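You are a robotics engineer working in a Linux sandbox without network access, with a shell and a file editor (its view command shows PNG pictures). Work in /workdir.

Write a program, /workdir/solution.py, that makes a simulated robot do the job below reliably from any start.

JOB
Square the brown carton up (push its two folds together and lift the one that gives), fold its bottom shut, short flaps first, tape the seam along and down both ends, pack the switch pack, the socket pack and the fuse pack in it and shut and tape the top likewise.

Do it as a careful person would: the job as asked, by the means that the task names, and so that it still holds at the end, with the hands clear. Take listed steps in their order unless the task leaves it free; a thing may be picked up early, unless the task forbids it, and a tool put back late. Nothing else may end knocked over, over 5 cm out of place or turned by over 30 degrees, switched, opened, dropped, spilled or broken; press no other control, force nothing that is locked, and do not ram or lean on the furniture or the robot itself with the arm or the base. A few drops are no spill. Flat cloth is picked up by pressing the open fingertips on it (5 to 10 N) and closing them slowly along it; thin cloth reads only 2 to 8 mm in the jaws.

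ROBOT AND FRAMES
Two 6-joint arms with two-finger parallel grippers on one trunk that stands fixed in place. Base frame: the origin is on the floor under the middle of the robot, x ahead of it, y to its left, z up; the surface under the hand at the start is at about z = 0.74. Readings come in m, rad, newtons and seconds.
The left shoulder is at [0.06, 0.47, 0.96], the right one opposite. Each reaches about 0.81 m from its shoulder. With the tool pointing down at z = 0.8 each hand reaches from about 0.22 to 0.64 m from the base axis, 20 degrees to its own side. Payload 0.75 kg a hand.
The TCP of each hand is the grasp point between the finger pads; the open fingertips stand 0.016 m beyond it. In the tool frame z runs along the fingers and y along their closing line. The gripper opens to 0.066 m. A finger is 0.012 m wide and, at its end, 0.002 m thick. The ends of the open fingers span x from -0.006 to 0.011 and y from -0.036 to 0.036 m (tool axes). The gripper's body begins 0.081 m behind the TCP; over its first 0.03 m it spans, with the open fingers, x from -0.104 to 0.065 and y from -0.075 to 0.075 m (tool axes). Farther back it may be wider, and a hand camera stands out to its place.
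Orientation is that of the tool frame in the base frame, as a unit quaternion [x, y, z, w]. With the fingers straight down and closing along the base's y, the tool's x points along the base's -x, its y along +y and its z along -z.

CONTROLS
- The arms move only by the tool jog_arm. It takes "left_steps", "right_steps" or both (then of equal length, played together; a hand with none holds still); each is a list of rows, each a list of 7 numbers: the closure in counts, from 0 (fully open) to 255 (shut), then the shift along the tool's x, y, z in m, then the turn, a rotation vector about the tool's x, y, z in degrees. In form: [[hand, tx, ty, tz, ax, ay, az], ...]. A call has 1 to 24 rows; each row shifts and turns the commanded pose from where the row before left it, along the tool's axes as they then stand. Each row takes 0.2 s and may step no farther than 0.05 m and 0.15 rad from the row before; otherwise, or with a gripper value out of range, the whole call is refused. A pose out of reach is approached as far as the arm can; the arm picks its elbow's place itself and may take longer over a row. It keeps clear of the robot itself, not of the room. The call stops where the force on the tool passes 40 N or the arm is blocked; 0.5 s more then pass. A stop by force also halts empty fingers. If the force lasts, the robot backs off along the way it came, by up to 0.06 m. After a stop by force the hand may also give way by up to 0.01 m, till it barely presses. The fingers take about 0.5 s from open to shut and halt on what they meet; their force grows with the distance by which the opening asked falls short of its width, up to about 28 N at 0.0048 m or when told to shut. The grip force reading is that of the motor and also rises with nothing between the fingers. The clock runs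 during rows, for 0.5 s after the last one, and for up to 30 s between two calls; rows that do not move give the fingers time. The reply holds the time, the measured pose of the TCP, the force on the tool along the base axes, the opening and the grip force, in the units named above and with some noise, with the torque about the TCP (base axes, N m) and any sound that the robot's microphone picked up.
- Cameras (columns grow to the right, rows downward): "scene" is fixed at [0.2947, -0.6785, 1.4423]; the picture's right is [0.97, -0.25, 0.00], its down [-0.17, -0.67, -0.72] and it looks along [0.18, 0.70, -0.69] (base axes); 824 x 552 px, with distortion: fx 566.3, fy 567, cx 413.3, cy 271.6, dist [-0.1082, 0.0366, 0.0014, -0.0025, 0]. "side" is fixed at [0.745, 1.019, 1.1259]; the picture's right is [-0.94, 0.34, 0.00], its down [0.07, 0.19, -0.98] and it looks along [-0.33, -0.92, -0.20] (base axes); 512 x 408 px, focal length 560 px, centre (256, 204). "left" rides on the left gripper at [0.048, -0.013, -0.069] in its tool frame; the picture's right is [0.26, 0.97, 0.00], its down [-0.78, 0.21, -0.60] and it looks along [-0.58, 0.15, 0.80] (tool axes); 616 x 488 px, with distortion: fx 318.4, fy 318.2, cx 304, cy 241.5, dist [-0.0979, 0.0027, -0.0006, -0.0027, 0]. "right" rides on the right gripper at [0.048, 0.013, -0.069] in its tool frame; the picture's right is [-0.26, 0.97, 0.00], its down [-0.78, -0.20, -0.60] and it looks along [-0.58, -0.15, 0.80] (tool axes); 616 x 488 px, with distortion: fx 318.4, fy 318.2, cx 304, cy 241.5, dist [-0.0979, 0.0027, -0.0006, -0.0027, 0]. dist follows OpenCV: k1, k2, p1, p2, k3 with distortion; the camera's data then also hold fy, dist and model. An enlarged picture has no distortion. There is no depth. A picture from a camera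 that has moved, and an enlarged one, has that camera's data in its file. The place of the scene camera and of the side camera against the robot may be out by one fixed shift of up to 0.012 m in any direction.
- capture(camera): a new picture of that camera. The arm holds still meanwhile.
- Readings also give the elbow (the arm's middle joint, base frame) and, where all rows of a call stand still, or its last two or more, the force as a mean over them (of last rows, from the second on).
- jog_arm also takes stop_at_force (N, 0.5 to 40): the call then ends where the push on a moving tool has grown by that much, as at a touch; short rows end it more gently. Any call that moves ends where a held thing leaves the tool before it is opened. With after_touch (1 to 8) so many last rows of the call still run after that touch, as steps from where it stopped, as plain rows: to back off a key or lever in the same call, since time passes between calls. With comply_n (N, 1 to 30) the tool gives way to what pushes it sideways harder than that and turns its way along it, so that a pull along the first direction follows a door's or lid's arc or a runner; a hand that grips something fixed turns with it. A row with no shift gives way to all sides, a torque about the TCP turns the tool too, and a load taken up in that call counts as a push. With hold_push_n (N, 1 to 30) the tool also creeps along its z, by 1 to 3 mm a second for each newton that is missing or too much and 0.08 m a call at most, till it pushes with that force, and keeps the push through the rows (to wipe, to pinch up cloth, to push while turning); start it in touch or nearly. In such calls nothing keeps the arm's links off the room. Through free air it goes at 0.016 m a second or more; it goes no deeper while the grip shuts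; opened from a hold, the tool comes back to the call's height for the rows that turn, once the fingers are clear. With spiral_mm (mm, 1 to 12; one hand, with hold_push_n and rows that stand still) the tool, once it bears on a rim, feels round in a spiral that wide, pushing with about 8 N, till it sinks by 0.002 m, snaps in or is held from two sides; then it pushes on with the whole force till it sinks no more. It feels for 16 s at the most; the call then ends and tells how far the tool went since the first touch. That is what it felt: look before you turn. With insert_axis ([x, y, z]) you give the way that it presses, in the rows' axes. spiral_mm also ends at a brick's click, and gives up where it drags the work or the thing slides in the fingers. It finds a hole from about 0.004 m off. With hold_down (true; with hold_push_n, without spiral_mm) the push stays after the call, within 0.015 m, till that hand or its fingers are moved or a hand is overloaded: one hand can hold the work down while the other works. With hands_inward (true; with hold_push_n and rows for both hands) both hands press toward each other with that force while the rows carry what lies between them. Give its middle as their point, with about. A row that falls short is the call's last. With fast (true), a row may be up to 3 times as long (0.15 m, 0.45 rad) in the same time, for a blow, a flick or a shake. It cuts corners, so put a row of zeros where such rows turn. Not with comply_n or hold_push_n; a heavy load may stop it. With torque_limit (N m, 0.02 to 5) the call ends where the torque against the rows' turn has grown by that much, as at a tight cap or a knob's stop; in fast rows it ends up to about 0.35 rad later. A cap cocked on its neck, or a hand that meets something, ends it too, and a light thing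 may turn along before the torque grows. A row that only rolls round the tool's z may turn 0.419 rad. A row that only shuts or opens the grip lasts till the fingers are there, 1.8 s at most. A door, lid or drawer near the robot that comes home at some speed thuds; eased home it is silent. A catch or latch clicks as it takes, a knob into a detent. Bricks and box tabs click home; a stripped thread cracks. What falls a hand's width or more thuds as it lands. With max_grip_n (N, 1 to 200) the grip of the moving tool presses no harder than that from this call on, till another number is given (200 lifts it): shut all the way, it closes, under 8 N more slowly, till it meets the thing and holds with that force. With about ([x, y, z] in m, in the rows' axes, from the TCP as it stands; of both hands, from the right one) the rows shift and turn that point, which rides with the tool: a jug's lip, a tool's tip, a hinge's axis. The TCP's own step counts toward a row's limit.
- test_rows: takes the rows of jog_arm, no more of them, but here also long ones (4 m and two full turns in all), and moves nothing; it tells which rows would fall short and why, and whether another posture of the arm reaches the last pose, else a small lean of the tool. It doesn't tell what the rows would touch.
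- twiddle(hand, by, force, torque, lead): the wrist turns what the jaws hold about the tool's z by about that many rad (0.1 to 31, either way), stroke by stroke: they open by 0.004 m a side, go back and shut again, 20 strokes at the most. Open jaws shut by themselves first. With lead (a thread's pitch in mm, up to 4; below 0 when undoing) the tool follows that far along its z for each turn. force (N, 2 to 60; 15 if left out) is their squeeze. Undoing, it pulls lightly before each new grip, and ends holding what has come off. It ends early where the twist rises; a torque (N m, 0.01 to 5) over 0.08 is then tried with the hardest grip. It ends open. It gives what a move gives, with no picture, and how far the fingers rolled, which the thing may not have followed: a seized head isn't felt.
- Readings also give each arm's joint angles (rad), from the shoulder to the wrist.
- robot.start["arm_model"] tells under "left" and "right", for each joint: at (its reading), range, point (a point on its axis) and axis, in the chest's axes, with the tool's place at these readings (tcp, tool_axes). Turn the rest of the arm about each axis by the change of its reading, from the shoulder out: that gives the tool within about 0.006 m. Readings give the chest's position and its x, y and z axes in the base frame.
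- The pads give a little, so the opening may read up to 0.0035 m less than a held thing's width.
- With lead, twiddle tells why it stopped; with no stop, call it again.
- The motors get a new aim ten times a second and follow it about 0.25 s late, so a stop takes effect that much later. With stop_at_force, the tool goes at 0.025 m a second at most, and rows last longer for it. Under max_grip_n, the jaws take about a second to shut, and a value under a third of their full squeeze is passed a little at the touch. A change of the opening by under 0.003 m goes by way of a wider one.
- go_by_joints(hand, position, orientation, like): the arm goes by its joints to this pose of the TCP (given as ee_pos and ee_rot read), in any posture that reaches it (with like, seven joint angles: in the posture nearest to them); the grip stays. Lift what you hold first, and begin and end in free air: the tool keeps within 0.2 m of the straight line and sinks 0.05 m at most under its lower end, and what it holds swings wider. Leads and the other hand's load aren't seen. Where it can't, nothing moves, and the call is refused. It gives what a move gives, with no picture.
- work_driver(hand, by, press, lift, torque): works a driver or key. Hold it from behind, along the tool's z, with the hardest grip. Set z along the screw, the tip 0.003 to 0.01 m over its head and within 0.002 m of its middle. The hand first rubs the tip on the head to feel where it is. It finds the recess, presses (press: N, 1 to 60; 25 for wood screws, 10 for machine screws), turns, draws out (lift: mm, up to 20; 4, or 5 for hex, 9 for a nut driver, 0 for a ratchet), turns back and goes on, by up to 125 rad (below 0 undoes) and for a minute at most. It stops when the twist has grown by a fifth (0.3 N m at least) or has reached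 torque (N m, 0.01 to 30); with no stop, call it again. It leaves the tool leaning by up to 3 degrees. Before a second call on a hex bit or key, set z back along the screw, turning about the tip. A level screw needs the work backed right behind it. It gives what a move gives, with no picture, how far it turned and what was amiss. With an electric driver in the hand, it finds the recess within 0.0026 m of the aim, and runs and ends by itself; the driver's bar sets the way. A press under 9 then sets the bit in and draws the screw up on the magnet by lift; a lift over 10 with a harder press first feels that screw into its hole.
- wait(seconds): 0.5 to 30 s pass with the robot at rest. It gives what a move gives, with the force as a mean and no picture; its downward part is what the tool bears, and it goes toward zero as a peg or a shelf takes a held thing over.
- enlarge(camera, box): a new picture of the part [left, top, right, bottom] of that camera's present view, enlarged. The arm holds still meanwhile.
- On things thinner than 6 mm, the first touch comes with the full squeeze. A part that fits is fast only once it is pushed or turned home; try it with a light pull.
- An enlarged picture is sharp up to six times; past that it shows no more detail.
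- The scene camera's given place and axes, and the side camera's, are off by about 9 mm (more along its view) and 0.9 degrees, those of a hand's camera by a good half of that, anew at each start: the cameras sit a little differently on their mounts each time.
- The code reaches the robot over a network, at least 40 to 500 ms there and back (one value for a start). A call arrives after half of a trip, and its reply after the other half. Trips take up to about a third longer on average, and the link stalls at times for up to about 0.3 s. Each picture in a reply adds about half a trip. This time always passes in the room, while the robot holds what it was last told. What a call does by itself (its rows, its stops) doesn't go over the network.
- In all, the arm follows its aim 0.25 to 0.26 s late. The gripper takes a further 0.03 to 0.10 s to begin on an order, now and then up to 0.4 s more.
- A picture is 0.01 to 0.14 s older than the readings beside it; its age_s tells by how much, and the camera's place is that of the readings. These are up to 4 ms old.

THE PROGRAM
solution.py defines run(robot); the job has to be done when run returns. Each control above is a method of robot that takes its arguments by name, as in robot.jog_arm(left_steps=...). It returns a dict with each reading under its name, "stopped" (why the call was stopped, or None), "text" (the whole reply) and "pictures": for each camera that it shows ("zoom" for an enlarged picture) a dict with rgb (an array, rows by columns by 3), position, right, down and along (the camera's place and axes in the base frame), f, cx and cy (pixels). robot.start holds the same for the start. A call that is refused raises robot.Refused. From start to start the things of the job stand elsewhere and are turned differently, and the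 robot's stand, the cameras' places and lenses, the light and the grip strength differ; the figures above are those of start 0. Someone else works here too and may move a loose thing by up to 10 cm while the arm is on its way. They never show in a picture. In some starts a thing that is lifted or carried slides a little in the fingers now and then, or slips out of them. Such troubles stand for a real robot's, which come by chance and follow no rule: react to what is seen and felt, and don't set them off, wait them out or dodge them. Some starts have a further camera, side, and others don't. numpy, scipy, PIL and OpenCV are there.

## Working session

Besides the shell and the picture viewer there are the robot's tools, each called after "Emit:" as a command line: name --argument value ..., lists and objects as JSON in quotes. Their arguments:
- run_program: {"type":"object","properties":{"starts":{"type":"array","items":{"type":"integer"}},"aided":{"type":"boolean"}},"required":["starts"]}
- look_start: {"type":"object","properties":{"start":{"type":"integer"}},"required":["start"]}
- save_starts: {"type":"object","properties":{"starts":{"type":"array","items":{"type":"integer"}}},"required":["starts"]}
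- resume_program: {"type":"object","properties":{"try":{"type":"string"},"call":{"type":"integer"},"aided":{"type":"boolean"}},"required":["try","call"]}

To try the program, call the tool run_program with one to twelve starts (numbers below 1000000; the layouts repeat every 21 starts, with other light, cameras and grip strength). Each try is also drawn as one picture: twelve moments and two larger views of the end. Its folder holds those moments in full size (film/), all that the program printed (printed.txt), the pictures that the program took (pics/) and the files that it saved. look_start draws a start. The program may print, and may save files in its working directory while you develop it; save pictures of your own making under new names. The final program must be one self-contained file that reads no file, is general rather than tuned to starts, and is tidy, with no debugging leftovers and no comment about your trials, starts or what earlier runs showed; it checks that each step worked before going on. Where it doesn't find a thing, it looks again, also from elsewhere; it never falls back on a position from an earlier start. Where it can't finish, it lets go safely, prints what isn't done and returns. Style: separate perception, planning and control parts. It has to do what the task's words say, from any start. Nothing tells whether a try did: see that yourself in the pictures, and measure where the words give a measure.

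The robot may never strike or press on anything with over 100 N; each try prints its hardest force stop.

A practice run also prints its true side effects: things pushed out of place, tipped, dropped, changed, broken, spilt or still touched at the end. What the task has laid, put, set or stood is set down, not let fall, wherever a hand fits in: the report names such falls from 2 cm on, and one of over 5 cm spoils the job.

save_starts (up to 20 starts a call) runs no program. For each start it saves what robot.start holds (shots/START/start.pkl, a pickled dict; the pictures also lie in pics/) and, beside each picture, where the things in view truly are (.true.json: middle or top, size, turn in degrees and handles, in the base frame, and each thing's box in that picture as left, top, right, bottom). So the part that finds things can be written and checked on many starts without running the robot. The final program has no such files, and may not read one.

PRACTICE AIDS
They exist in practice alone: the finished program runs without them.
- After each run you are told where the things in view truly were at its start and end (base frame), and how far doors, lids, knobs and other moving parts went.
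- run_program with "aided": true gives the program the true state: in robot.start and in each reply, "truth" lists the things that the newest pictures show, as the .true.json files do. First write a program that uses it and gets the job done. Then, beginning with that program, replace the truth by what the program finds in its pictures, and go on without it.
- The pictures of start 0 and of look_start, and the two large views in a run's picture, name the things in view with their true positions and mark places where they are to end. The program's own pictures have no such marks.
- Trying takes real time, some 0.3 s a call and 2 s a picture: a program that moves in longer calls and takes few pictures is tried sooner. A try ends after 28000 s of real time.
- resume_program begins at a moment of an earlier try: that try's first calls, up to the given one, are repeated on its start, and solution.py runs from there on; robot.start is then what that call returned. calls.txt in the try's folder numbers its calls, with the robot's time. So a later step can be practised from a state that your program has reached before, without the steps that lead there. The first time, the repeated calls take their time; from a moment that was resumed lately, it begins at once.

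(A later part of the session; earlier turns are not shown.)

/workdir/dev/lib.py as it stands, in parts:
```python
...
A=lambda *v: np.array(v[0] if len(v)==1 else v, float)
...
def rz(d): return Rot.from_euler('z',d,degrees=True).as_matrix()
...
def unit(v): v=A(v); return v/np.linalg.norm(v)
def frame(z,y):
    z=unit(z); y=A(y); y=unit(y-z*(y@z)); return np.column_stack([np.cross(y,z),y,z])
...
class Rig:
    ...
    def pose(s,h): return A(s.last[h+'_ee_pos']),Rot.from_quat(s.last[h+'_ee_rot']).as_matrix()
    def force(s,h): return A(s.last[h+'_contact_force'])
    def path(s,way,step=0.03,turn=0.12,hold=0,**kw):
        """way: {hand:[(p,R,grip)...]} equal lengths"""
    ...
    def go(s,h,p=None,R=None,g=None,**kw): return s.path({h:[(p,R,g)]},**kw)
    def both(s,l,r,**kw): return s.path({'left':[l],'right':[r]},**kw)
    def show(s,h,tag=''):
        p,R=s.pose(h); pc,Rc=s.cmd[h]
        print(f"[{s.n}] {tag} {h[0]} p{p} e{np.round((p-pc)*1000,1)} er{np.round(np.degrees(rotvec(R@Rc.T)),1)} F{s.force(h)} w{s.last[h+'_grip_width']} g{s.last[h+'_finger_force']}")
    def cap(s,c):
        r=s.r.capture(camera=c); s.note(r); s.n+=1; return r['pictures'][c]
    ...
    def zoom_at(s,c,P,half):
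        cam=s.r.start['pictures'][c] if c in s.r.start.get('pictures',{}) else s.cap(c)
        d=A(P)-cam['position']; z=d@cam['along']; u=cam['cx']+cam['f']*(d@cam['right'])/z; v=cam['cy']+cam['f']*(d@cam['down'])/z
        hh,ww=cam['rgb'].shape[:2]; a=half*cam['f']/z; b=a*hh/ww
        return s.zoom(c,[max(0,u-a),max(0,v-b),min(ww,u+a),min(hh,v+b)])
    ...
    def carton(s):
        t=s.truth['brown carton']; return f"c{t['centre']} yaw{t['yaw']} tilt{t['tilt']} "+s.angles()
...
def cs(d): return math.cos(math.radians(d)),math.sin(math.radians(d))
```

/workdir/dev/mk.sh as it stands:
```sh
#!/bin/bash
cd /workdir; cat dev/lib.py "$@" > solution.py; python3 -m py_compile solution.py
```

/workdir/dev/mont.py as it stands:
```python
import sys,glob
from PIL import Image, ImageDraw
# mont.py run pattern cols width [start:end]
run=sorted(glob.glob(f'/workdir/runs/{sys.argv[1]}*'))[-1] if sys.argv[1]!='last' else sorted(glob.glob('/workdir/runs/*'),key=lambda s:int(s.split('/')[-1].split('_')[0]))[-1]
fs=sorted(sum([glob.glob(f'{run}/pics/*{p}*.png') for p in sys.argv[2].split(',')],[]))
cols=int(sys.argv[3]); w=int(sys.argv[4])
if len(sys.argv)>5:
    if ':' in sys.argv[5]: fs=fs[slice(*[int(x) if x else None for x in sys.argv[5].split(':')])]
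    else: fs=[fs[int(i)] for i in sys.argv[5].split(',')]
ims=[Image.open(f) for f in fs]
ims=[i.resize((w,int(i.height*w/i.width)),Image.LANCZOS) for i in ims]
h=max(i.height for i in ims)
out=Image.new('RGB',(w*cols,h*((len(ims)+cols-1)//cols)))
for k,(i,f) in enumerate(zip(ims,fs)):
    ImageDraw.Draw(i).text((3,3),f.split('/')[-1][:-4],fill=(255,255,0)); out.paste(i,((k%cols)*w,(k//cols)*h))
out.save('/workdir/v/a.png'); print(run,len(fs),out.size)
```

Emit:
run_program --starts '[14]' --aided true

```text
start 14: the program ran to its end; ended at 20 s after 12 calls; force stops 0; side effects: pk carton back is still touched; pk carton left is still touched; picture: runs/009_start14/film.png
truly, at the start (base frame, m): brown carton middle [0.422, -0.093, 0.742], turned -86.0 degrees; switch pack middle [0.364, 0.114, 0.757], turned -40.0 degrees; brown carton inside top [0.378, -0.096, 0.818], turned -86.0 degrees; socket pack middle [0.512, 0.14, 0.759], turned 134.0 degrees; fuse pack middle [0.654, 0.108, 0.757], turned -80.0 degrees; brown carton front bottom flap middle [0.334, -0.1, 0.742], turned to 0.0 degrees (shut 90.0, open 0.0); brown carton left bottom flap middle [0.335, -0.064, 0.748], turned to 0.0 degrees (shut 90.0, open 0.0); brown carton back bottom flap middle [0.344, -0.249, 0.751], turned to 0.0 degrees (shut 90.0, open 0.0); brown carton left wall middle [0.42, -0.058, 0.748], turned to 2.0 degrees (shut 90.0, open 0.0); brown carton back wall middle [0.433, -0.243, 0.751], turned to 178.0 degrees (shut 90.0, open 0.0); brown carton right bottom flap middle [0.351, -0.284, 0.744], turned to -0.0 degrees (shut 90.0, open 0.0); brown carton right wall middle [0.436, -0.278, 0.744], turned to 2.0 degrees (shut 90.0, open 0.0);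 brown carton left top flap middle [0.505, -0.052, 0.748], turned to 0.0 degrees (shut 90.0, open 0.0); brown carton front top flap middle [0.511, -0.087, 0.742], turned to 0.0 degrees (shut 90.0, open 0.0); brown carton back top flap middle [0.522, -0.236, 0.751], turned to 0.0 degrees (shut 90.0, open 0.0); brown carton right top flap middle [0.52, -0.272, 0.744], turned to -0.0 degrees (shut 90.0, open 0.0)
truly, at the end (base frame, m): brown carton middle [0.436, -0.084, 0.744], turned -88.0 degrees; switch pack middle [0.364, 0.114, 0.757], turned -40.0 degrees; brown carton inside top [0.391, -0.083, 0.821], turned -88.0 degrees; socket pack middle [0.512, 0.14, 0.759], turned 134.0 degrees; fuse pack middle [0.654, 0.108, 0.757], turned -80.0 degrees; brown carton left wall middle [0.435, -0.049, 0.75], turned to 2.1 degrees (shut 90.0, open 0.0); brown carton right wall middle [0.441, -0.269, 0.751], turned to 2.1 degrees (shut 90.0, open 0.0); brown carton left bottom flap middle [0.35, -0.051, 0.75], turned to 0.0 degrees (shut 90.0, open 0.0); brown carton right bottom flap middle [0.356, -0.271, 0.751], turned to -0.0 degrees (shut 90.0, open 0.0); brown carton back wall middle [0.44, -0.233, 0.757], turned to 177.9 degrees (shut 90.0, open 0.0); brown carton left top flap middle [0.52, -0.046, 0.75], turned to 0.0 degrees (shut 90.0, open 0.0); brown carton right top flap middle [0.526, -0.266, 0.751], turned to -0.0 degrees (shut 90.0, open 0.0); brown carton front bottom flap middle [0.347, -0.086, 0.744], turned to 0.0 degrees (shut 90.0, open 0.0); brown carton back bottom flap middle [0.351, -0.236, 0.757], turned to 0.0 degrees (shut 90.0, open 0.0); brown carton front top flap middle [0.525, -0.081, 0.744], turned to 0.1 degrees (shut 90.0, open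 0.0); brown carton back top flap middle [0.529, -0.231, 0.757], turned to 0.0 degrees (shut 90.0, open 0.0)
truly, parts that move: brown carton front bottom flap turns from 90 (shut) to 0 (open) degrees: 0 at the start, 0 to 0 on the way, 0 at the end; brown carton left bottom flap turns from 90 (shut) to 0 (open) degrees: 0 at the start, 0 to 0 on the way, 0 at the end; brown carton back bottom flap turns from 90 (shut) to 0 (open) degrees: 0 at the start, 0 to 0 on the way, 0 at the end; brown carton left wall turns from 90 (shut) to 0 (open) degrees: 2 at the start, 2 to 2.1 on the way, 2.1 at the end; brown carton back wall turns from 90 (shut) to 0 (open) degrees: 178 at the start, 177.9 to 178 on the way, 177.9 at the end; brown carton right bottom flap turns from 90 (shut) to 0 (open) degrees: -0 at the start, -0 to -0 on the way, -0 at the end; brown carton right wall turns from 90 (shut) to 0 (open) degrees: 2 at the start, 2 to 2.1 on the way, 2.1 at the end; brown carton left top flap turns from 90 (shut) to 0 (open) degrees: 0 at the start, 0 to 0 on the way, 0 at the end
0.006 -0.001 0 [-8.9 12.5  3.6] [-5.4 -6.   5. ] c[0.423, -0.092, 0.742] yaw-86.0 tilt0 bbf=0 btf=0 bw=178 fbf=0 ftf=0 lbf=0 ltf=0 lw=2 rbf=-0 rtf=-0 rw=2
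0.02 0 0 [-17.7  25.7  10.5] [ -9.  -14.7   6.3] c[0.425, -0.091, 0.742] yaw-86.0 tilt0 bbf=0 btf=0 bw=178 fbf=0 ftf=0 lbf=0 ltf=0 lw=2 rbf=-0 rtf=-0 rw=2
0.022 0.032 0 [-0.3  8.3 -7.7] [ 1.3 -9.3 -5.9] c[0.424, -0.084, 0.752] yaw-87.0 tilt3 bbf=0 btf=0 bw=178 fbf=0 ftf=0 lbf=0 ltf=0 lw=2 rbf=-0 rtf=-0 rw=2
0.024 0.032 10 [12.8 -6.5 -5.7] [ 7.9 -8.  -5.7] c[0.432, -0.082, 0.752] yaw-88.0 tilt4 bbf=0 btf=0 bw=178 fbf=0 ftf=0 lbf=0 ltf=0 lw=2 rbf=-0 rtf=-0 rw=2
0.024 0.032 15 [11.8 -5.4 -5.6] [ 7.8 -8.9 -4.8] c[0.432, -0.082, 0.747] yaw-88.0 tilt3 bbf=0 btf=0 bw=178 fbf=0 ftf=0 lbf=0 ltf=0 lw=2 rbf=-0 rtf=-0 rw=2
0.024 0.032 20 [10.3 -4.8 -2.9] [ 7.5 -9.2 -4.1] c[0.433, -0.082, 0.745] yaw-89.0 tilt2 bbf=0 btf=0 bw=178 fbf=0 ftf=0 lbf=0 ltf=0 lw=2 rbf=-0 rtf=-0 rw=2
0.024 0.032 25 [ 7.8 -2.2 -1.6] [ 7.8 -7.9 -5.6] c[0.434, -0.083, 0.744] yaw-89.0 tilt1 bbf=0 btf=0 bw=178 fbf=0 ftf=0 lbf=0 ltf=0 lw=2 rbf=-0 rtf=-0 rw=2
0.024 0.034 30 [ 7.  -3.6 -2. ] [ 6.3 -7.9 -3.6] c[0.436, -0.084, 0.744] yaw-88.0 tilt1 bbf=0 btf=0 bw=178 fbf=0 ftf=0 lbf=0 ltf=0 lw=2 rbf=-0 rtf=-0 rw=2
```

```bash
cd /workdir; python3 dev/mont.py last zoom 2 600
```

```text
/workdir/runs/009_start14 2 (1200, 478)
```

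View /workdir/v/a.png

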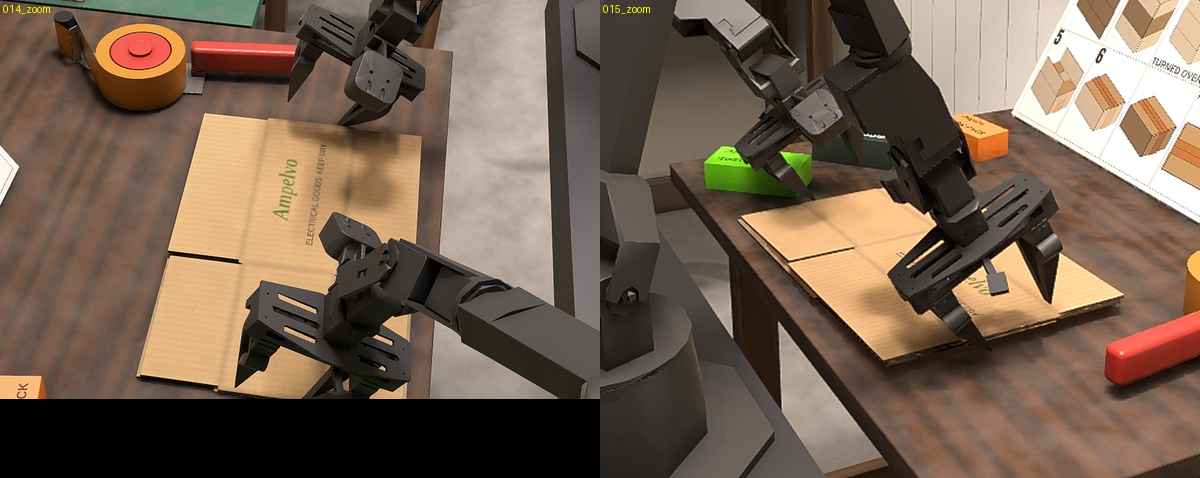

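```bash
cd /workdir; cat > dev/e2.py <<'EOF'
def run(robot):
    g=Rig(robot)
    def tool(inward,tilt,sgn):
        co,si=cs(tilt); return frame(-Z*co+inward*si,sgn*inward)
    def tip(P,R): return P-R@A(0.002,0,0.016)
    for tl,tr,hr in ((33,5,0),(33,33,0.005),(33,33,0.007),(33,22,0)):
        t=g.truth['brown carton']; c=A(t['centre']); c[2]=0.74; u=rz(t['yaw'])@A(1,0,0)
        Lf=c-0.11*u; Rf=c+0.26*u
        RL=tool(u,tl,-1); RR=tool(-u,tr,1)
        g.both((tip(Lf-0.014*u+0.04*Z,RL),RL,255),(tip(Rf+0.014*u+0.04*Z,RR),RR,255))
        g.both((tip(Lf-0.014*u-0.004*Z,RL),RL),(tip(Rf+0.014*u-0.004*Z,RR),RR),step=0.01)
        dl,dr=[(g.pose(h)[0]-g.cmd[h][0])*Z-0.004*Z for h in H]
        z0={h:g.pose(h)[0][2] for h in H}
        dl=dl-0.003*Z; dr=dr+(hr if hr>0 else -0.002)*Z
        out=[]
        for k,(a,b,ul,ur) in enumerate(((0.004,0.006,0,0),(0.008,0.02,0.0,0.0),(0.008,0.028,0.0,0.035),(0.008,0.045,0.0,0.04),(0.008,0.06,0.0,0.04),(0.008,0.07,0.0,0.04),(0.008,0.08,0.0,0.04))):
            g.both((tip(Lf+a*u+ul*Z+dl,RL),RL),(tip(Rf-b*u+ur*Z+dr,RR),RR),step=0.005)
            out.append((g.truth['left wall']['now'],g.truth['brown carton']['tilt'],int(np.linalg.norm(g.force('left'))),int(np.linalg.norm(g.force('right')))))
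            if k==1: out.append([float(round((g.pose(h)[0][2]-z0[h])*1000,1)) for h in H])
            if k==3: g.zoom_at('side',Rf+0.03*Z,0.06);g.zoom_at('side',Lf+0.02*Z,0.06)
            if g.truth['left wall']['now']>10 or g.last['stopped'] or max(out[-1][-2:])>34: break
        print(tl,tr,hr,out)
        if g.truth['left wall']['now']>10: break
        pl,pr=g.pose('left')[0],g.pose('right')[0]
        g.both((pl+0.003*u,RL),(pr-0.006*u-0.025*Z,RR),step=0.01)
        g.both((pl-0.01*u+0.004*Z,RL),(pr+0.015*u-0.025*Z,RR),step=0.01)
    g.zoom_at('side',c+0.075*u+0.05*Z,0.3)
EOF
dev/mk.sh dev/e2.py
```

```text
(no output)
```

Emit:
run_program --starts '[14]' --aided true

```text
start 14: the program ran to its end; ended at 77 s after 52 calls; force stops 0; side effects: pk sockets is still touched; picture: runs/010_start14/film.png
truly, at the start (base frame, m): brown carton middle [0.422, -0.093, 0.742], turned -86.0 degrees; switch pack middle [0.364, 0.114, 0.757], turned -40.0 degrees; brown carton inside top [0.378, -0.096, 0.818], turned -86.0 degrees; socket pack middle [0.512, 0.14, 0.759], turned 134.0 degrees; fuse pack middle [0.654, 0.108, 0.757], turned -80.0 degrees; brown carton front bottom flap middle [0.334, -0.1, 0.742], turned to 0.0 degrees (shut 90.0, open 0.0); brown carton left bottom flap middle [0.335, -0.064, 0.748], turned to 0.0 degrees (shut 90.0, open 0.0); brown carton back bottom flap middle [0.344, -0.249, 0.751], turned to 0.0 degrees (shut 90.0, open 0.0); brown carton left wall middle [0.42, -0.058, 0.748], turned to 2.0 degrees (shut 90.0, open 0.0); brown carton back wall middle [0.433, -0.243, 0.751], turned to 178.0 degrees (shut 90.0, open 0.0); brown carton right bottom flap middle [0.351, -0.284, 0.744], turned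 to -0.0 degrees (shut 90.0, open 0.0); brown carton right wall middle [0.436, -0.278, 0.744], turned to 2.0 degrees (shut 90.0, open 0.0); brown carton left top flap middle [0.505, -0.052, 0.748], turned to 0.0 degrees (shut 90.0, open 0.0); brown carton front top flap middle [0.511, -0.087, 0.742], turned to 0.0 degrees (shut 90.0, open 0.0); brown carton back top flap middle [0.522, -0.236, 0.751], turned to 0.0 degrees (shut 90.0, open 0.0); brown carton right top flap middle [0.52, -0.272, 0.744], turned to -0.0 degrees (shut 90.0, open 0.0)
truly, at the end (base frame, m): brown carton middle [0.489, -0.031, 0.742], turned -88.0 degrees; switch pack middle [0.362, 0.131, 0.757], turned -31.0 degrees; brown carton inside top [0.444, -0.032, 0.818], turned -88.0 degrees; socket pack middle [0.532, 0.155, 0.759], turned 122.0 degrees; fuse pack middle [0.654, 0.108, 0.757], turned -80.0 degrees; brown carton left wall middle [0.488, 0.005, 0.748], turned to 2.0 degrees (shut 90.0, open 0.0); brown carton right wall middle [0.495, -0.216, 0.744], turned to 2.0 degrees (shut 90.0, open 0.0); brown carton left top flap middle [0.573, 0.007, 0.748], turned to 0.1 degrees (shut 90.0, open 0.0); brown carton right top flap middle [0.58, -0.213, 0.744], turned to -0.1 degrees (shut 90.0, open 0.0); brown carton left bottom flap middle [0.403, 0.002, 0.748], turned to 0.1 degrees (shut 90.0, open 0.0); brown carton back wall middle [0.494, -0.18, 0.751], turned to 178.0 degrees (shut 90.0, open 0.0); brown carton right bottom flap middle [0.41, -0.218, 0.744], turned to -0.1 degrees (shut 90.0, open 0.0); brown carton front top flap middle [0.578, -0.028, 0.742], turned to 0.0 degrees (shut 90.0, open 0.0); brown carton back top flap middle [0.582, -0.178, 0.751], turned to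 0.2 degrees (shut 90.0, open 0.0); brown carton front bottom flap middle [0.4, -0.033, 0.742], turned to 0.0 degrees (shut 90.0, open 0.0); brown carton back bottom flap middle [0.405, -0.183, 0.751], turned to 0.2 degrees (shut 90.0, open 0.0)
truly, parts that move: brown carton front bottom flap turns from 90 (shut) to 0 (open) degrees: 0 at the start, 0 to 0 on the way, 0 at the end; brown carton left bottom flap turns from 90 (shut) to 0 (open) degrees: 0 at the start, 0 to 0.1 on the way, 0.1 at the end; brown carton back bottom flap turns from 90 (shut) to 0 (open) degrees: 0 at the start, 0 to 0.2 on the way, 0.2 at the end; brown carton left wall turns from 90 (shut) to 0 (open) degrees: 2 at the start, 2 to 2.1 on the way, 2 at the end; brown carton back wall turns from 90 (shut) to 0 (open) degrees: 178 at the start, 177.9 to 178 on the way, 178 at the end; brown carton right bottom flap turns from 90 (shut) to 0 (open) degrees: -0 at the start, -0.1 to -0 on the way, -0.1 at the end; brown carton right wall turns from 90 (shut) to 0 (open) degrees: 2 at the start, 2 to 2.1 on the way, 2 at the end; brown carton left top flap turns from 90 (shut) to 0 (open) degrees: 0 at the start, 0 to 0.1 on the way, 0.1 at the end
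  STOP stopped in row 2 (right hand): the arm was blocked; the commanded pose is now the measured one
33 5 0 [(2.0, 0, 11, 10), (2.0, 0, 18, 19), [-4.6, 0.0], (2.0, 4, 19, 13), (2.0, 4, 20, 19), (2.0, 5, 21, 26), (2.0, 0, 2, 2)]
33 33 0.005 [(2.0, 0, 13, 3), (2.0, 0, 15, 10), [-3.0, 0.2], (2.0, 5, 14, 11), (2.0, 6, 16, 15), (2.0, 6, 19, 19), (2.0, 6, 18, 20), (2.0, 6, 21, 23)]
  STOP stopped in row 2 (right hand): the arm was blocked; the commanded pose is now the measured one
33 33 0.007 [(2.0, 0, 15, 4), (2.0, 0, 18, 9), [-0.1, 0.4], (2.0, 5, 17, 9), (2.1, 5, 17, 15), (2.1, 6, 18, 19), (2.1, 6, 19, 24), (2.1, 6, 3, 1)]
33 22 0 [(2.0, 0, 12, 13), (2.0, 0, 15, 14), [0.2, 0.6], (2.0, 3, 15, 10), (2.0, 4, 14, 13), (2.1, 5, 15, 17), (2.1, 5, 16, 21), (2.1, 5, 17, 24)]
```

```bash
cd /workdir; python3 dev/mont.py last zoom 4 400
```

```text
/workdir/runs/010_start14 9 (1600, 954)
```

View /workdir/v/a.png

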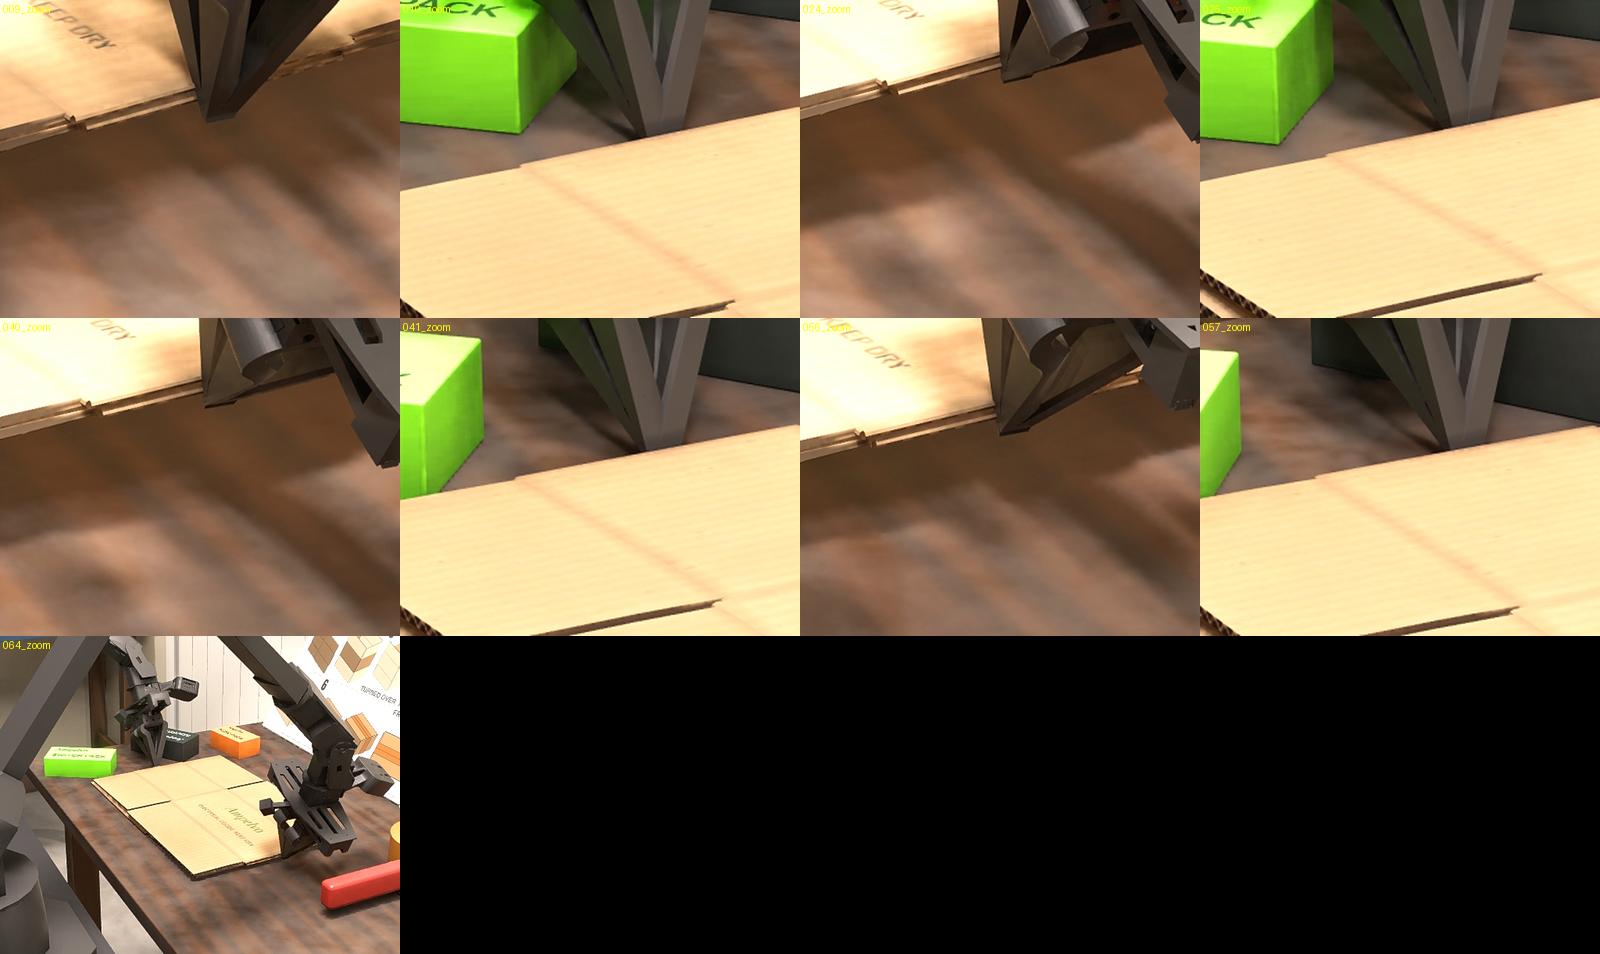

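```bash
cd /workdir
cat > dev/e3.py <<'EOF'
def run(robot):
    g=Rig(robot)
    t=g.truth['brown carton']; c=A(t['centre']); c[2]=0.74; u=rz(t['yaw'])@A(1,0,0); v=np.cross(Z,u)
    Lf=c-0.11*u; Rf=c+0.26*u
    f=unit(v+0.5*u); co,si=cs(50)
    RL=frame(f*si-Z*co,Z); tl=lambda P: P-RL@A(0.002,-0.034,0.016)
    RR=frame(-Z,v*-1); tr=lambda P: P-RR@A(0.002,0,0.016)
    E=Lf+0.125*u-0.129*v
    def look():
        g.zoom_at('side',E+0.02*Z,0.12); g.cap('left'); print(g.carton())
    g.both((tl(E+0.015*v+0.05*Z),RL),(tr(Rf-0.015*u+0.05*Z),RR))
    g.both((tl(E+0.015*v+0.005*Z),RL),(tr(Rf-0.015*u+0.003*Z),RR),step=0.01); g.show('left'); g.show('right')
    ztop=g.pose('left')[0][2]; e=g.pose('left')[0]-g.cmd['left'][0]
    g.go('left',g.cmd['left'][0]+0.016*Z); g.go('left',g.cmd['left'][0]-0.03*v); g.show('left')
    for i in range(4):
        dz=ztop-0.005-g.pose('left')[0][2]
        if abs(dz)<0.001: break
        g.go('left',g.cmd['left'][0]+dz*Z,step=0.005); g.show('left','servo')
    look()
    for k in range(6):
        g.go('left',g.cmd['left'][0]+0.018*v,step=0.005); g.show('left',k); print(g.carton())
        if k in (0,1,3,5): look()
    g.go('left',g.cmd['left'][0]-0.11*v+0.01*Z,step=0.01); look()
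EOF
dev/mk.sh dev/e3.py
```

```text
(no output)
```

Emit:
run_program --starts '[14]' --aided true

```text
start 14: the program ran to its end; ended at 31 s after 27 calls; force stops 0; side effects: pk carton back is still touched; picture: runs/011_start14/film.png
truly, at the start (base frame, m): brown carton middle [0.422, -0.093, 0.742], turned -86.0 degrees; switch pack middle [0.364, 0.114, 0.757], turned -40.0 degrees; brown carton inside top [0.378, -0.096, 0.818], turned -86.0 degrees; socket pack middle [0.512, 0.14, 0.759], turned 134.0 degrees; fuse pack middle [0.654, 0.108, 0.757], turned -80.0 degrees; brown carton front bottom flap middle [0.334, -0.1, 0.742], turned to 0.0 degrees (shut 90.0, open 0.0); brown carton left bottom flap middle [0.335, -0.064, 0.748], turned to 0.0 degrees (shut 90.0, open 0.0); brown carton back bottom flap middle [0.344, -0.249, 0.751], turned to 0.0 degrees (shut 90.0, open 0.0); brown carton left wall middle [0.42, -0.058, 0.748], turned to 2.0 degrees (shut 90.0, open 0.0); brown carton back wall middle [0.433, -0.243, 0.751], turned to 178.0 degrees (shut 90.0, open 0.0); brown carton right bottom flap middle [0.351, -0.284, 0.744], turned to -0.0 degrees (shut 90.0, open 0.0); brown carton right wall middle [0.436, -0.278, 0.744], turned to 2.0 degrees (shut 90.0, open 0.0); brown carton left top flap middle [0.505, -0.052, 0.748], turned to 0.0 degrees (shut 90.0, open 0.0); brown carton front top flap middle [0.511, -0.087, 0.742], turned to 0.0 degrees (shut 90.0, open 0.0); brown carton back top flap middle [0.522, -0.236, 0.751], turned to 0.0 degrees (shut 90.0, open 0.0); brown carton right top flap middle [0.52, -0.272, 0.744], turned to -0.0 degrees (shut 90.0, open 0.0)
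truly, at the end (base frame, m): brown carton middle [0.498, -0.114, 0.746], turned -104.0 degrees; switch pack middle [0.364, 0.114, 0.757], turned -40.0 degrees; brown carton inside top [0.454, -0.106, 0.822], turned -104.0 degrees; socket pack middle [0.512, 0.14, 0.759], turned 134.0 degrees; fuse pack middle [0.654, 0.108, 0.757], turned -80.0 degrees; brown carton right wall middle [0.454, -0.294, 0.742], turned to 2.0 degrees (shut 90.0, open 0.0); brown carton back wall middle [0.462, -0.26, 0.749], turned to 178.0 degrees (shut 90.0, open 0.0); brown carton right bottom flap middle [0.372, -0.273, 0.742], turned to 0.1 degrees (shut 90.0, open 0.0); brown carton right top flap middle [0.536, -0.314, 0.742], turned to 0.0 degrees (shut 90.0, open 0.0); brown carton back bottom flap middle [0.376, -0.239, 0.749], turned to 0.0 degrees (shut 90.0, open 0.0); brown carton back top flap middle [0.549, -0.281, 0.749], turned to 0.0 degrees (shut 90.0, open 0.0); brown carton front bottom flap middle [0.412, -0.093, 0.746], turned to -0.1 degrees (shut 90.0, open 0.0); brown carton left bottom flap middle [0.424, -0.06, 0.754], turned to -1.2 degrees (shut 90.0, open 0.0); brown carton left wall middle [0.507, -0.08, 0.753], turned to 2.0 degrees (shut 90.0, open 0.0); red tape gun middle [0.626, -0.411, 0.769], turned 7.0 degrees; brown carton front top flap middle [0.585, -0.136, 0.746], turned to -0.0 degrees (shut 90.0, open 0.0)
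truly, parts that move: brown carton front bottom flap turns from 90 (shut) to 0 (open) degrees: 0 at the start, -0.1 to 0 on the way, -0.1 at the end; brown carton left bottom flap turns from 90 (shut) to 0 (open) degrees: 0 at the start, -5.7 to 0.5 on the way, -1.2 at the end; brown carton back bottom flap turns from 90 (shut) to 0 (open) degrees: 0 at the start, 0 to 0 on the way, 0 at the end; brown carton left wall turns from 90 (shut) to 0 (open) degrees: 2 at the start, 2 to 2 on the way, 2 at the end; brown carton back wall turns from 90 (shut) to 0 (open) degrees: 178 at the start, 178 to 178 on the way, 178 at the end; brown carton right bottom flap turns from 90 (shut) to 0 (open) degrees: -0 at the start, -0 to 0.1 on the way, 0.1 at the end; brown carton right wall turns from 90 (shut) to 0 (open) degrees: 2 at the start, 2 to 2 on the way, 2 at the end; brown carton left top flap turns from 90 (shut) to 0 (open) degrees: 0 at the start, 0 to 0 on the way, 0 at the end
1] e[1.6 4.3 6.1] er[ 0.7 -0.2 -0.2] F[0.4 1.3 7.7] w0.0661 g0.0
[4]  l p[ 0.2986 -0.1249  0.7918] e[11.1 -1.4 -5.5] er[ 0.8 -0.4 -0.3] F[ 2.5 -9.2 -1.8] w0.0661 g0.0
[5] servo l p[ 0.2982 -0.1239  0.7909] e[10.7 -0.4 -2. ] er[ 0.5 -0.3 -0. ] F[ 1.  -7.3 -0.3] w0.0661 g0.0
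[6] servo l p[ 0.2984 -0.1247  0.7911] e[10.9 -1.2  1.7] er[ 0.1 -0.3 -0. ] F[ 1.1 -3.6  1.8] w0.0661 g0.1
[7] servo l p[ 0.2984 -0.1246  0.7909] e[10.9 -1.1  5.2] er[ 0.1 -0.3 -0. ] F[-0.5  3.6  3. ] w0.0661 g0.0
[8] servo l p[ 0.2982 -0.125   0.7897] e[10.7 -1.5  7.5] er[-0.1 -0.3 -0.1] F[ 0.8 -1.8  3.2] w0.0661 g0.0
c[0.422, -0.093, 0.746] yaw-86.0 tilt2 bbf=0 btf=0 bw=178 fbf=-0 ftf=-0 lbf=0 ltf=0 lw=2 rbf=0 rtf=0 rw=2
[11] 0 l p[ 0.3093 -0.1227  0.7858] e[ 3.9 -0.4  3.6] er[ 0.4 -0.2 -0.5] F[-4.4 11.7  4.5] w0.0661 g0.0
c[0.423, -0.093, 0.746] yaw-86.0 tilt2 bbf=0 btf=0 bw=178 fbf=-0 ftf=-0 lbf=0 ltf=0 lw=2 rbf=0 rtf=0 rw=2
c[0.423, -0.093, 0.746] yaw-86.0 tilt2 bbf=0 btf=0 bw=178 fbf=-0 ftf=-0 lbf=0 ltf=0 lw=2 rbf=0 rtf=0 rw=2
[14] 1 l p[ 0.3233 -0.1233  0.7854] e[-0.1 -2.3  3.2] er[ 0.3 -0.  -0.7] F[-5.5 12.9  4.3] w0.0661 g0.1
c[0.432, -0.094, 0.746] yaw-88.0 tilt2 bbf=0 btf=0 bw=178 fbf=-0 ftf=-0 lbf=-3 ltf=0 lw=2 rbf=0 rtf=0 rw=2
c[0.433, -0.094, 0.746] yaw-88.0 tilt2 bbf=0 btf=0 bw=178 fbf=-0 ftf=-0 lbf=-3 ltf=0 lw=2 rbf=0 rtf=0 rw=2
[17] 2 l p[ 0.34   -0.1228  0.7852] e[-1.4 -3.   3. ] er[ 0.3 -0.  -0.7] F[-5.7 13.1  5.2] w0.0661 g0.1
c[0.446, -0.097, 0.746] yaw-91.0 tilt2 bbf=0 btf=0 bw=178 fbf=-0 ftf=-0 lbf=-5 ltf=0 lw=2 rbf=0 rtf=0 rw=2
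[18] 3 l p[ 0.3601 -0.121   0.7849] e[ 0.8 -2.5  2.7] er[ 0.3  0.1 -0.5] F[-6.4 13.7  5.5] w0.0661 g0.0
c[0.465, -0.102, 0.746] yaw-96.0 tilt2 bbf=0 btf=0 bw=178 fbf=-0 ftf=-0 lbf=-6 ltf=0 lw=2 rbf=0 rtf=0 rw=2
c[0.465, -0.102, 0.746] yaw-96.0 tilt2 bbf=0 btf=0 bw=178 fbf=-0 ftf=-0 lbf=-6 ltf=0 lw=2 rbf=0 rtf=0 rw=2
[21] 4 l p[ 0.3788 -0.1198  0.7848] e[ 1.5 -2.5  2.6] er[ 0.4 -0.1 -0.4] F[-7.4 16.3  6.8] w0.0661 g0.0
c[0.483, -0.108, 0.746] yaw-100.0 tilt2 bbf=0 btf=0 bw=178 fbf=-0 ftf=-0 lbf=-6 ltf=0 lw=2 rbf=0 rtf=0 rw=2
[22] 5 l p[ 0.3964 -0.119   0.7848] e[ 1.2 -3.   2.6] er[ 0.5  0.1 -0.4] F[-7.6 15.4  5.1] w0.0661 g0.2
c[0.5, -0.115, 0.746] yaw-104.0 tilt2 bbf=0 btf=0 bw=178 fbf=-0 ftf=-0 lbf=-6 ltf=0 lw=2 rbf=0 rtf=0 rw=2
c[0.5, -0.115, 0.746] yaw-104.0 tilt2 bbf=0 btf=0 bw=178 fbf=-0 ftf=-0 lbf=-6 ltf=0 lw=2 rbf=0 rtf=0 rw=2
c[0.498, -0.114, 0.746] yaw-104.0 tilt2 bbf=0 btf=0 bw=178 fbf=-0 ftf=-0 lbf=-1 ltf=0 lw=2 rbf=0 rtf=0 rw=2
```

```bash
cd /workdir; python3 dev/mont.py last zoom,left 4 400 1:
```

```text
/workdir/runs/011_start14 12 (1600, 954)
```

View /workdir/v/a.png

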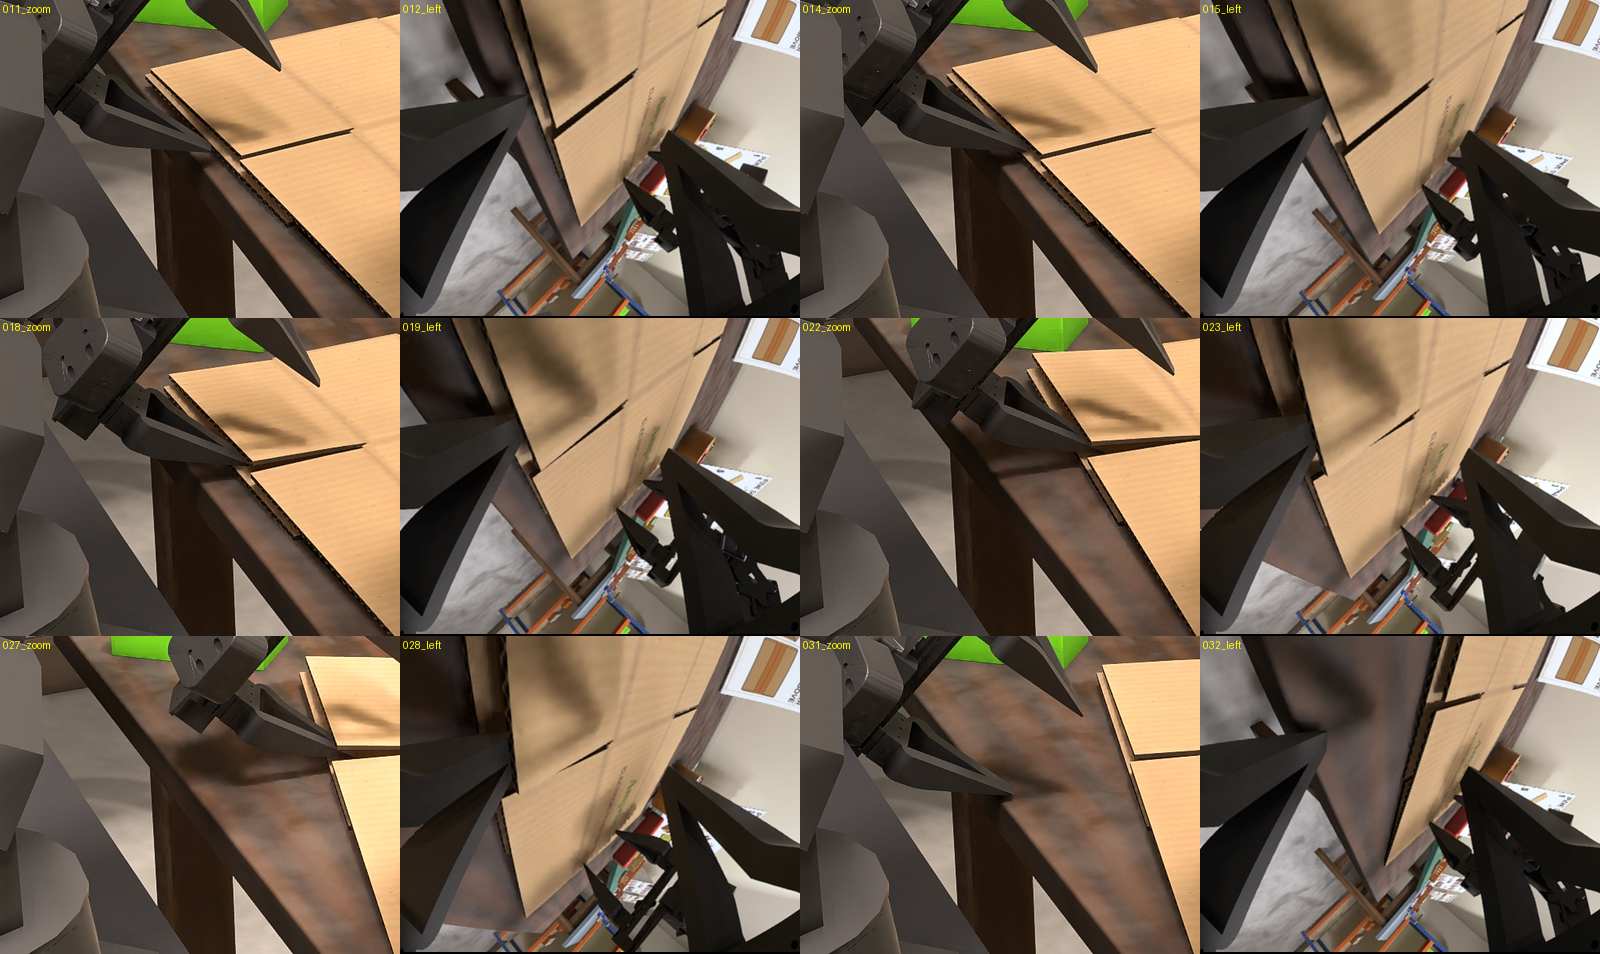

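```bash
cd /workdir; cat > dev/e3.py <<'EOF'
def run(robot):
    g=Rig(robot)
    t=g.truth['brown carton']; c=A(t['centre']); c[2]=0.74; u=rz(t['yaw'])@A(1,0,0); v=np.cross(Z,u)
    Lf=c-0.11*u; Rf=c+0.26*u
    f=unit(v+0.3*u); co,si=cs(52)
    RL=frame(f*si-Z*co,Z); tl=lambda P: P-RL@A(0.002,-0.034,0.016)
    RR=frame(-Z+0.15*v,-u); tr=lambda P: P-RR@A(0.002,0,0.016)
    E=Lf+0.125*u-0.129*v; B=Lf+0.14*u+0.129*v
    def look():
        g.zoom_at('side',E+0.02*Z+0.06*v,0.2); print(g.carton())
    g.both((tl(E+0.015*v+0.05*Z),RL),(tr(B+0.018*v+0.05*Z),RR))
    g.both((tl(E+0.015*v+0.005*Z),RL),(tr(B+0.018*v-0.008*Z),RR),step=0.01); g.show('left'); g.show('right')
    ztop=g.pose('left')[0][2]
    p=g.cmd['left'][0].copy(); p[2]=ztop
    g.path({'left':[(p+0.016*Z,),(p+0.012*Z-0.04*v,),(p-0.007*Z-0.04*v,),(p-0.007*Z-0.025*v,)]},step=0.008); g.show('left')
    look()
    g.go('left',p-0.009*Z-0.012*v,step=0.004); g.show('left'); print(g.carton())
    for k in range(7):
        g.go('left',p-0.009*Z+0.02*k*v,step=0.005); g.show('left',k); print(g.carton())
        if k in (1,3,5,6): look()
    g.go('left',g.cmd['left'][0]-0.14*v+0.01*Z,step=0.01); look()
EOF
dev/mk.sh dev/e3.py
```

```text
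(no output)
```

Emit:
run_program --starts '[14]' --aided true

```text
start 14: the program ran to its end; ended at 29 s after 18 calls; force stops 0; side effects: none; picture: runs/012_start14/film.png
truly, at the start (base frame, m): brown carton middle [0.422, -0.093, 0.742], turned -86.0 degrees; switch pack middle [0.364, 0.114, 0.757], turned -40.0 degrees; brown carton inside top [0.378, -0.096, 0.818], turned -86.0 degrees; socket pack middle [0.512, 0.14, 0.759], turned 134.0 degrees; fuse pack middle [0.654, 0.108, 0.757], turned -80.0 degrees; brown carton front bottom flap middle [0.334, -0.1, 0.742], turned to 0.0 degrees (shut 90.0, open 0.0); brown carton left bottom flap middle [0.335, -0.064, 0.748], turned to 0.0 degrees (shut 90.0, open 0.0); brown carton back bottom flap middle [0.344, -0.249, 0.751], turned to 0.0 degrees (shut 90.0, open 0.0); brown carton left wall middle [0.42, -0.058, 0.748], turned to 2.0 degrees (shut 90.0, open 0.0); brown carton back wall middle [0.433, -0.243, 0.751], turned to 178.0 degrees (shut 90.0, open 0.0); brown carton right bottom flap middle [0.351, -0.284, 0.744], turned to -0.0 degrees (shut 90.0, open 0.0); brown carton right wall middle [0.436, -0.278, 0.744], turned to 2.0 degrees (shut 90.0, open 0.0); brown carton left top flap middle [0.505, -0.052, 0.748], turned to 0.0 degrees (shut 90.0, open 0.0); brown carton front top flap middle [0.511, -0.087, 0.742], turned to 0.0 degrees (shut 90.0, open 0.0); brown carton back top flap middle [0.522, -0.236, 0.751], turned to 0.0 degrees (shut 90.0, open 0.0); brown carton right top flap middle [0.52, -0.272, 0.744], turned to -0.0 degrees (shut 90.0, open 0.0)
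truly, at the end (base frame, m): brown carton middle [0.411, -0.093, 0.742], turned -83.0 degrees; switch pack middle [0.364, 0.114, 0.757], turned -40.0 degrees; brown carton inside top [0.367, -0.099, 0.818], turned -83.0 degrees; socket pack middle [0.512, 0.14, 0.759], turned 134.0 degrees; fuse pack middle [0.654, 0.108, 0.757], turned -80.0 degrees; brown carton front bottom flap middle [0.323, -0.104, 0.742], turned to 0.0 degrees (shut 90.0, open 0.0); brown carton left bottom flap middle [0.323, -0.068, 0.748], turned to 0.3 degrees (shut 90.0, open 0.0); brown carton front top flap middle [0.5, -0.083, 0.742], turned to 0.0 degrees (shut 90.0, open 0.0); brown carton left top flap middle [0.492, -0.049, 0.748], turned to 0.0 degrees (shut 90.0, open 0.0); brown carton left wall middle [0.407, -0.059, 0.748], turned to 2.0 degrees (shut 90.0, open 0.0); brown carton back top flap middle [0.517, -0.232, 0.751], turned to 0.0 degrees (shut 90.0, open 0.0); brown carton back bottom flap middle [0.341, -0.253, 0.751], turned to 0.0 degrees (shut 90.0, open 0.0); brown carton right top flap middle [0.517, -0.267, 0.744], turned to -0.0 degrees (shut 90.0, open 0.0); brown carton right bottom flap middle [0.349, -0.287, 0.744], turned to -0.0 degrees (shut 90.0, open 0.0); brown carton back wall middle [0.429, -0.242, 0.751], turned to 178.0 degrees (shut 90.0, open 0.0); brown carton right wall middle [0.433, -0.277, 0.744], turned to 2.0 degrees (shut 90.0, open 0.0)
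truly, parts that move: brown carton front bottom flap turns from 90 (shut) to 0 (open) degrees: 0 at the start, 0 to 0 on the way, 0 at the end; brown carton left bottom flap turns from 90 (shut) to 0 (open) degrees: 0 at the start, 0 to 0.4 on the way, 0.3 at the end; brown carton back bottom flap turns from 90 (shut) to 0 (open) degrees: 0 at the start, 0 to 0 on the way, 0 at the end; brown carton left wall turns from 90 (shut) to 0 (open) degrees: 2 at the start, 2 to 2 on the way, 2 at the end; brown carton back wall turns from 90 (shut) to 0 (open) degrees: 178 at the start, 178 to 178 on the way, 178 at the end; brown carton right bottom flap turns from 90 (shut) to 0 (open) degrees: -0 at the start, -0 to -0 on the way, -0 at the end; brown carton right wall turns from 90 (shut) to 0 (open) degrees: 2 at the start, 2 to 2 on the way, 2 at the end; brown carton left top flap turns from 90 (shut) to 0 (open) degrees: 0 at the start, 0 to 0 on the way, 0 at the end
 -0.1102  0.7576] e[0.5 2.5 9.5] er[0.6 0.3 0.1] F[-0.6  0.2  8.7] w0.0661 g0.0
[3]  l p[ 0.3039 -0.1193  0.7913] e[11.8  2.1  8.1] er[ 1.3  0.  -0. ] F[  3.5 -16.   -6.9] w0.0661 g0.2
c[0.422, -0.093, 0.742] yaw-86.0 tilt0 bbf=0 btf=0 bw=178 fbf=-0 ftf=0 lbf=0 ltf=0 lw=2 rbf=-0 rtf=-0 rw=2
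[5]  l p[ 0.311  -0.1176  0.7913] e[ 6.   2.9 10.1] er[1.2 0.2 0. ] F[-1.2  3.8 -2.2] w0.0661 g0.0
c[0.422, -0.093, 0.742] yaw-86.0 tilt0 bbf=0 btf=0 bw=178 fbf=-0 ftf=0 lbf=0 ltf=0 lw=2 rbf=-0 rtf=-0 rw=2
[6] 0 l p[ 0.3231 -0.1185  0.7959] e[ 6.1  1.2 14.7] er[ 0.8  0.1 -0. ] F[-2.4  9.4  0.5] w0.0661 g0.0
c[0.422, -0.093, 0.742] yaw-86.0 tilt0 bbf=0 btf=0 bw=178 fbf=-0 ftf=0 lbf=0 ltf=0 lw=2 rbf=-0 rtf=-0 rw=2
[7] 1 l p[ 0.344  -0.1186  0.8023] e[ 7.  -0.3 21.1] er[0.3 0.  0.1] F[-2.6 15.9  3.4] w0.0661 g0.2
c[0.422, -0.093, 0.742] yaw-86.0 tilt0 bbf=0 btf=0 bw=178 fbf=-0 ftf=0 lbf=0 ltf=0 lw=2 rbf=-0 rtf=-0 rw=2
c[0.422, -0.093, 0.742] yaw-86.0 tilt0 bbf=0 btf=0 bw=178 fbf=-0 ftf=0 lbf=0 ltf=0 lw=2 rbf=-0 rtf=-0 rw=2
[9] 2 l p[ 0.363  -0.1173  0.803 ] e[ 6.1 -0.4 21.8] er[ 0.2  0.  -0. ] F[-4.9 15.   4. ] w0.0661 g0.1
c[0.422, -0.093, 0.742] yaw-86.0 tilt0 bbf=0 btf=0 bw=178 fbf=-0 ftf=0 lbf=0 ltf=0 lw=2 rbf=-0 rtf=-0 rw=2
[10] 3 l p[ 0.3833 -0.1159  0.8023] e[ 6.4 -0.4 21.1] er[0.2 0.2 0.1] F[-5.8 16.1  3.6] w0.0661 g0.1
c[0.422, -0.093, 0.742] yaw-86.0 tilt0 bbf=0 btf=0 bw=178 fbf=-0 ftf=0 lbf=0 ltf=0 lw=2 rbf=-0 rtf=-0 rw=2
c[0.422, -0.093, 0.742] yaw-86.0 tilt0 bbf=0 btf=0 bw=178 fbf=-0 ftf=0 lbf=0 ltf=0 lw=2 rbf=-0 rtf=-0 rw=2
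[12] 4 l p[ 0.403  -0.115   0.8019] e[ 6.2 -0.9 20.7] er[ 0.3  0.2 -0. ] F[-5.9 16.   3.9] w0.0661 g0.0
c[0.422, -0.093, 0.742] yaw-86.0 tilt0 bbf=0 btf=0 bw=178 fbf=-0 ftf=0 lbf=0 ltf=0 lw=2 rbf=-0 rtf=-0 rw=2
[13] 5 l p[ 0.4221 -0.1144  0.8009] e[ 5.3 -1.7 19.7] er[ 0.2  0.2 -0.1] F[-6.4 16.6  3.8] w0.0661 g0.2
c[0.422, -0.093, 0.742] yaw-86.0 tilt0 bbf=0 btf=0 bw=178 fbf=-0 ftf=0 lbf=0 ltf=0 lw=2 rbf=-0 rtf=-0 rw=2
c[0.422, -0.093, 0.742] yaw-86.0 tilt0 bbf=0 btf=0 bw=178 fbf=-0 ftf=0 lbf=0 ltf=0 lw=2 rbf=-0 rtf=-0 rw=2
[15] 6 l p[ 0.4375 -0.1122  0.8004] e[ 0.8 -0.9 19.2] er[ 0.3  0.4 -0. ] F[-8.1 18.   4. ] w0.0661 g0.1
c[0.422, -0.093, 0.742] yaw-86.0 tilt0 bbf=0 btf=0 bw=178 fbf=-0 ftf=0 lbf=0 ltf=0 lw=2 rbf=-0 rtf=-0 rw=2
c[0.422, -0.093, 0.742] yaw-86.0 tilt0 bbf=0 btf=0 bw=178 fbf=-0 ftf=0 lbf=0 ltf=0 lw=2 rbf=-0 rtf=-0 rw=2
c[0.411, -0.093, 0.742] yaw-83.0 tilt0 bbf=0 btf=0 bw=178 fbf=0 ftf=0 lbf=0 ltf=0 lw=2 rbf=-0 rtf=-0 rw=2
```

```bash
cd /workdir; python3 dev/mont.py last zoom 3 450
```

```text
/workdir/runs/012_start14 6 (1350, 716)
```

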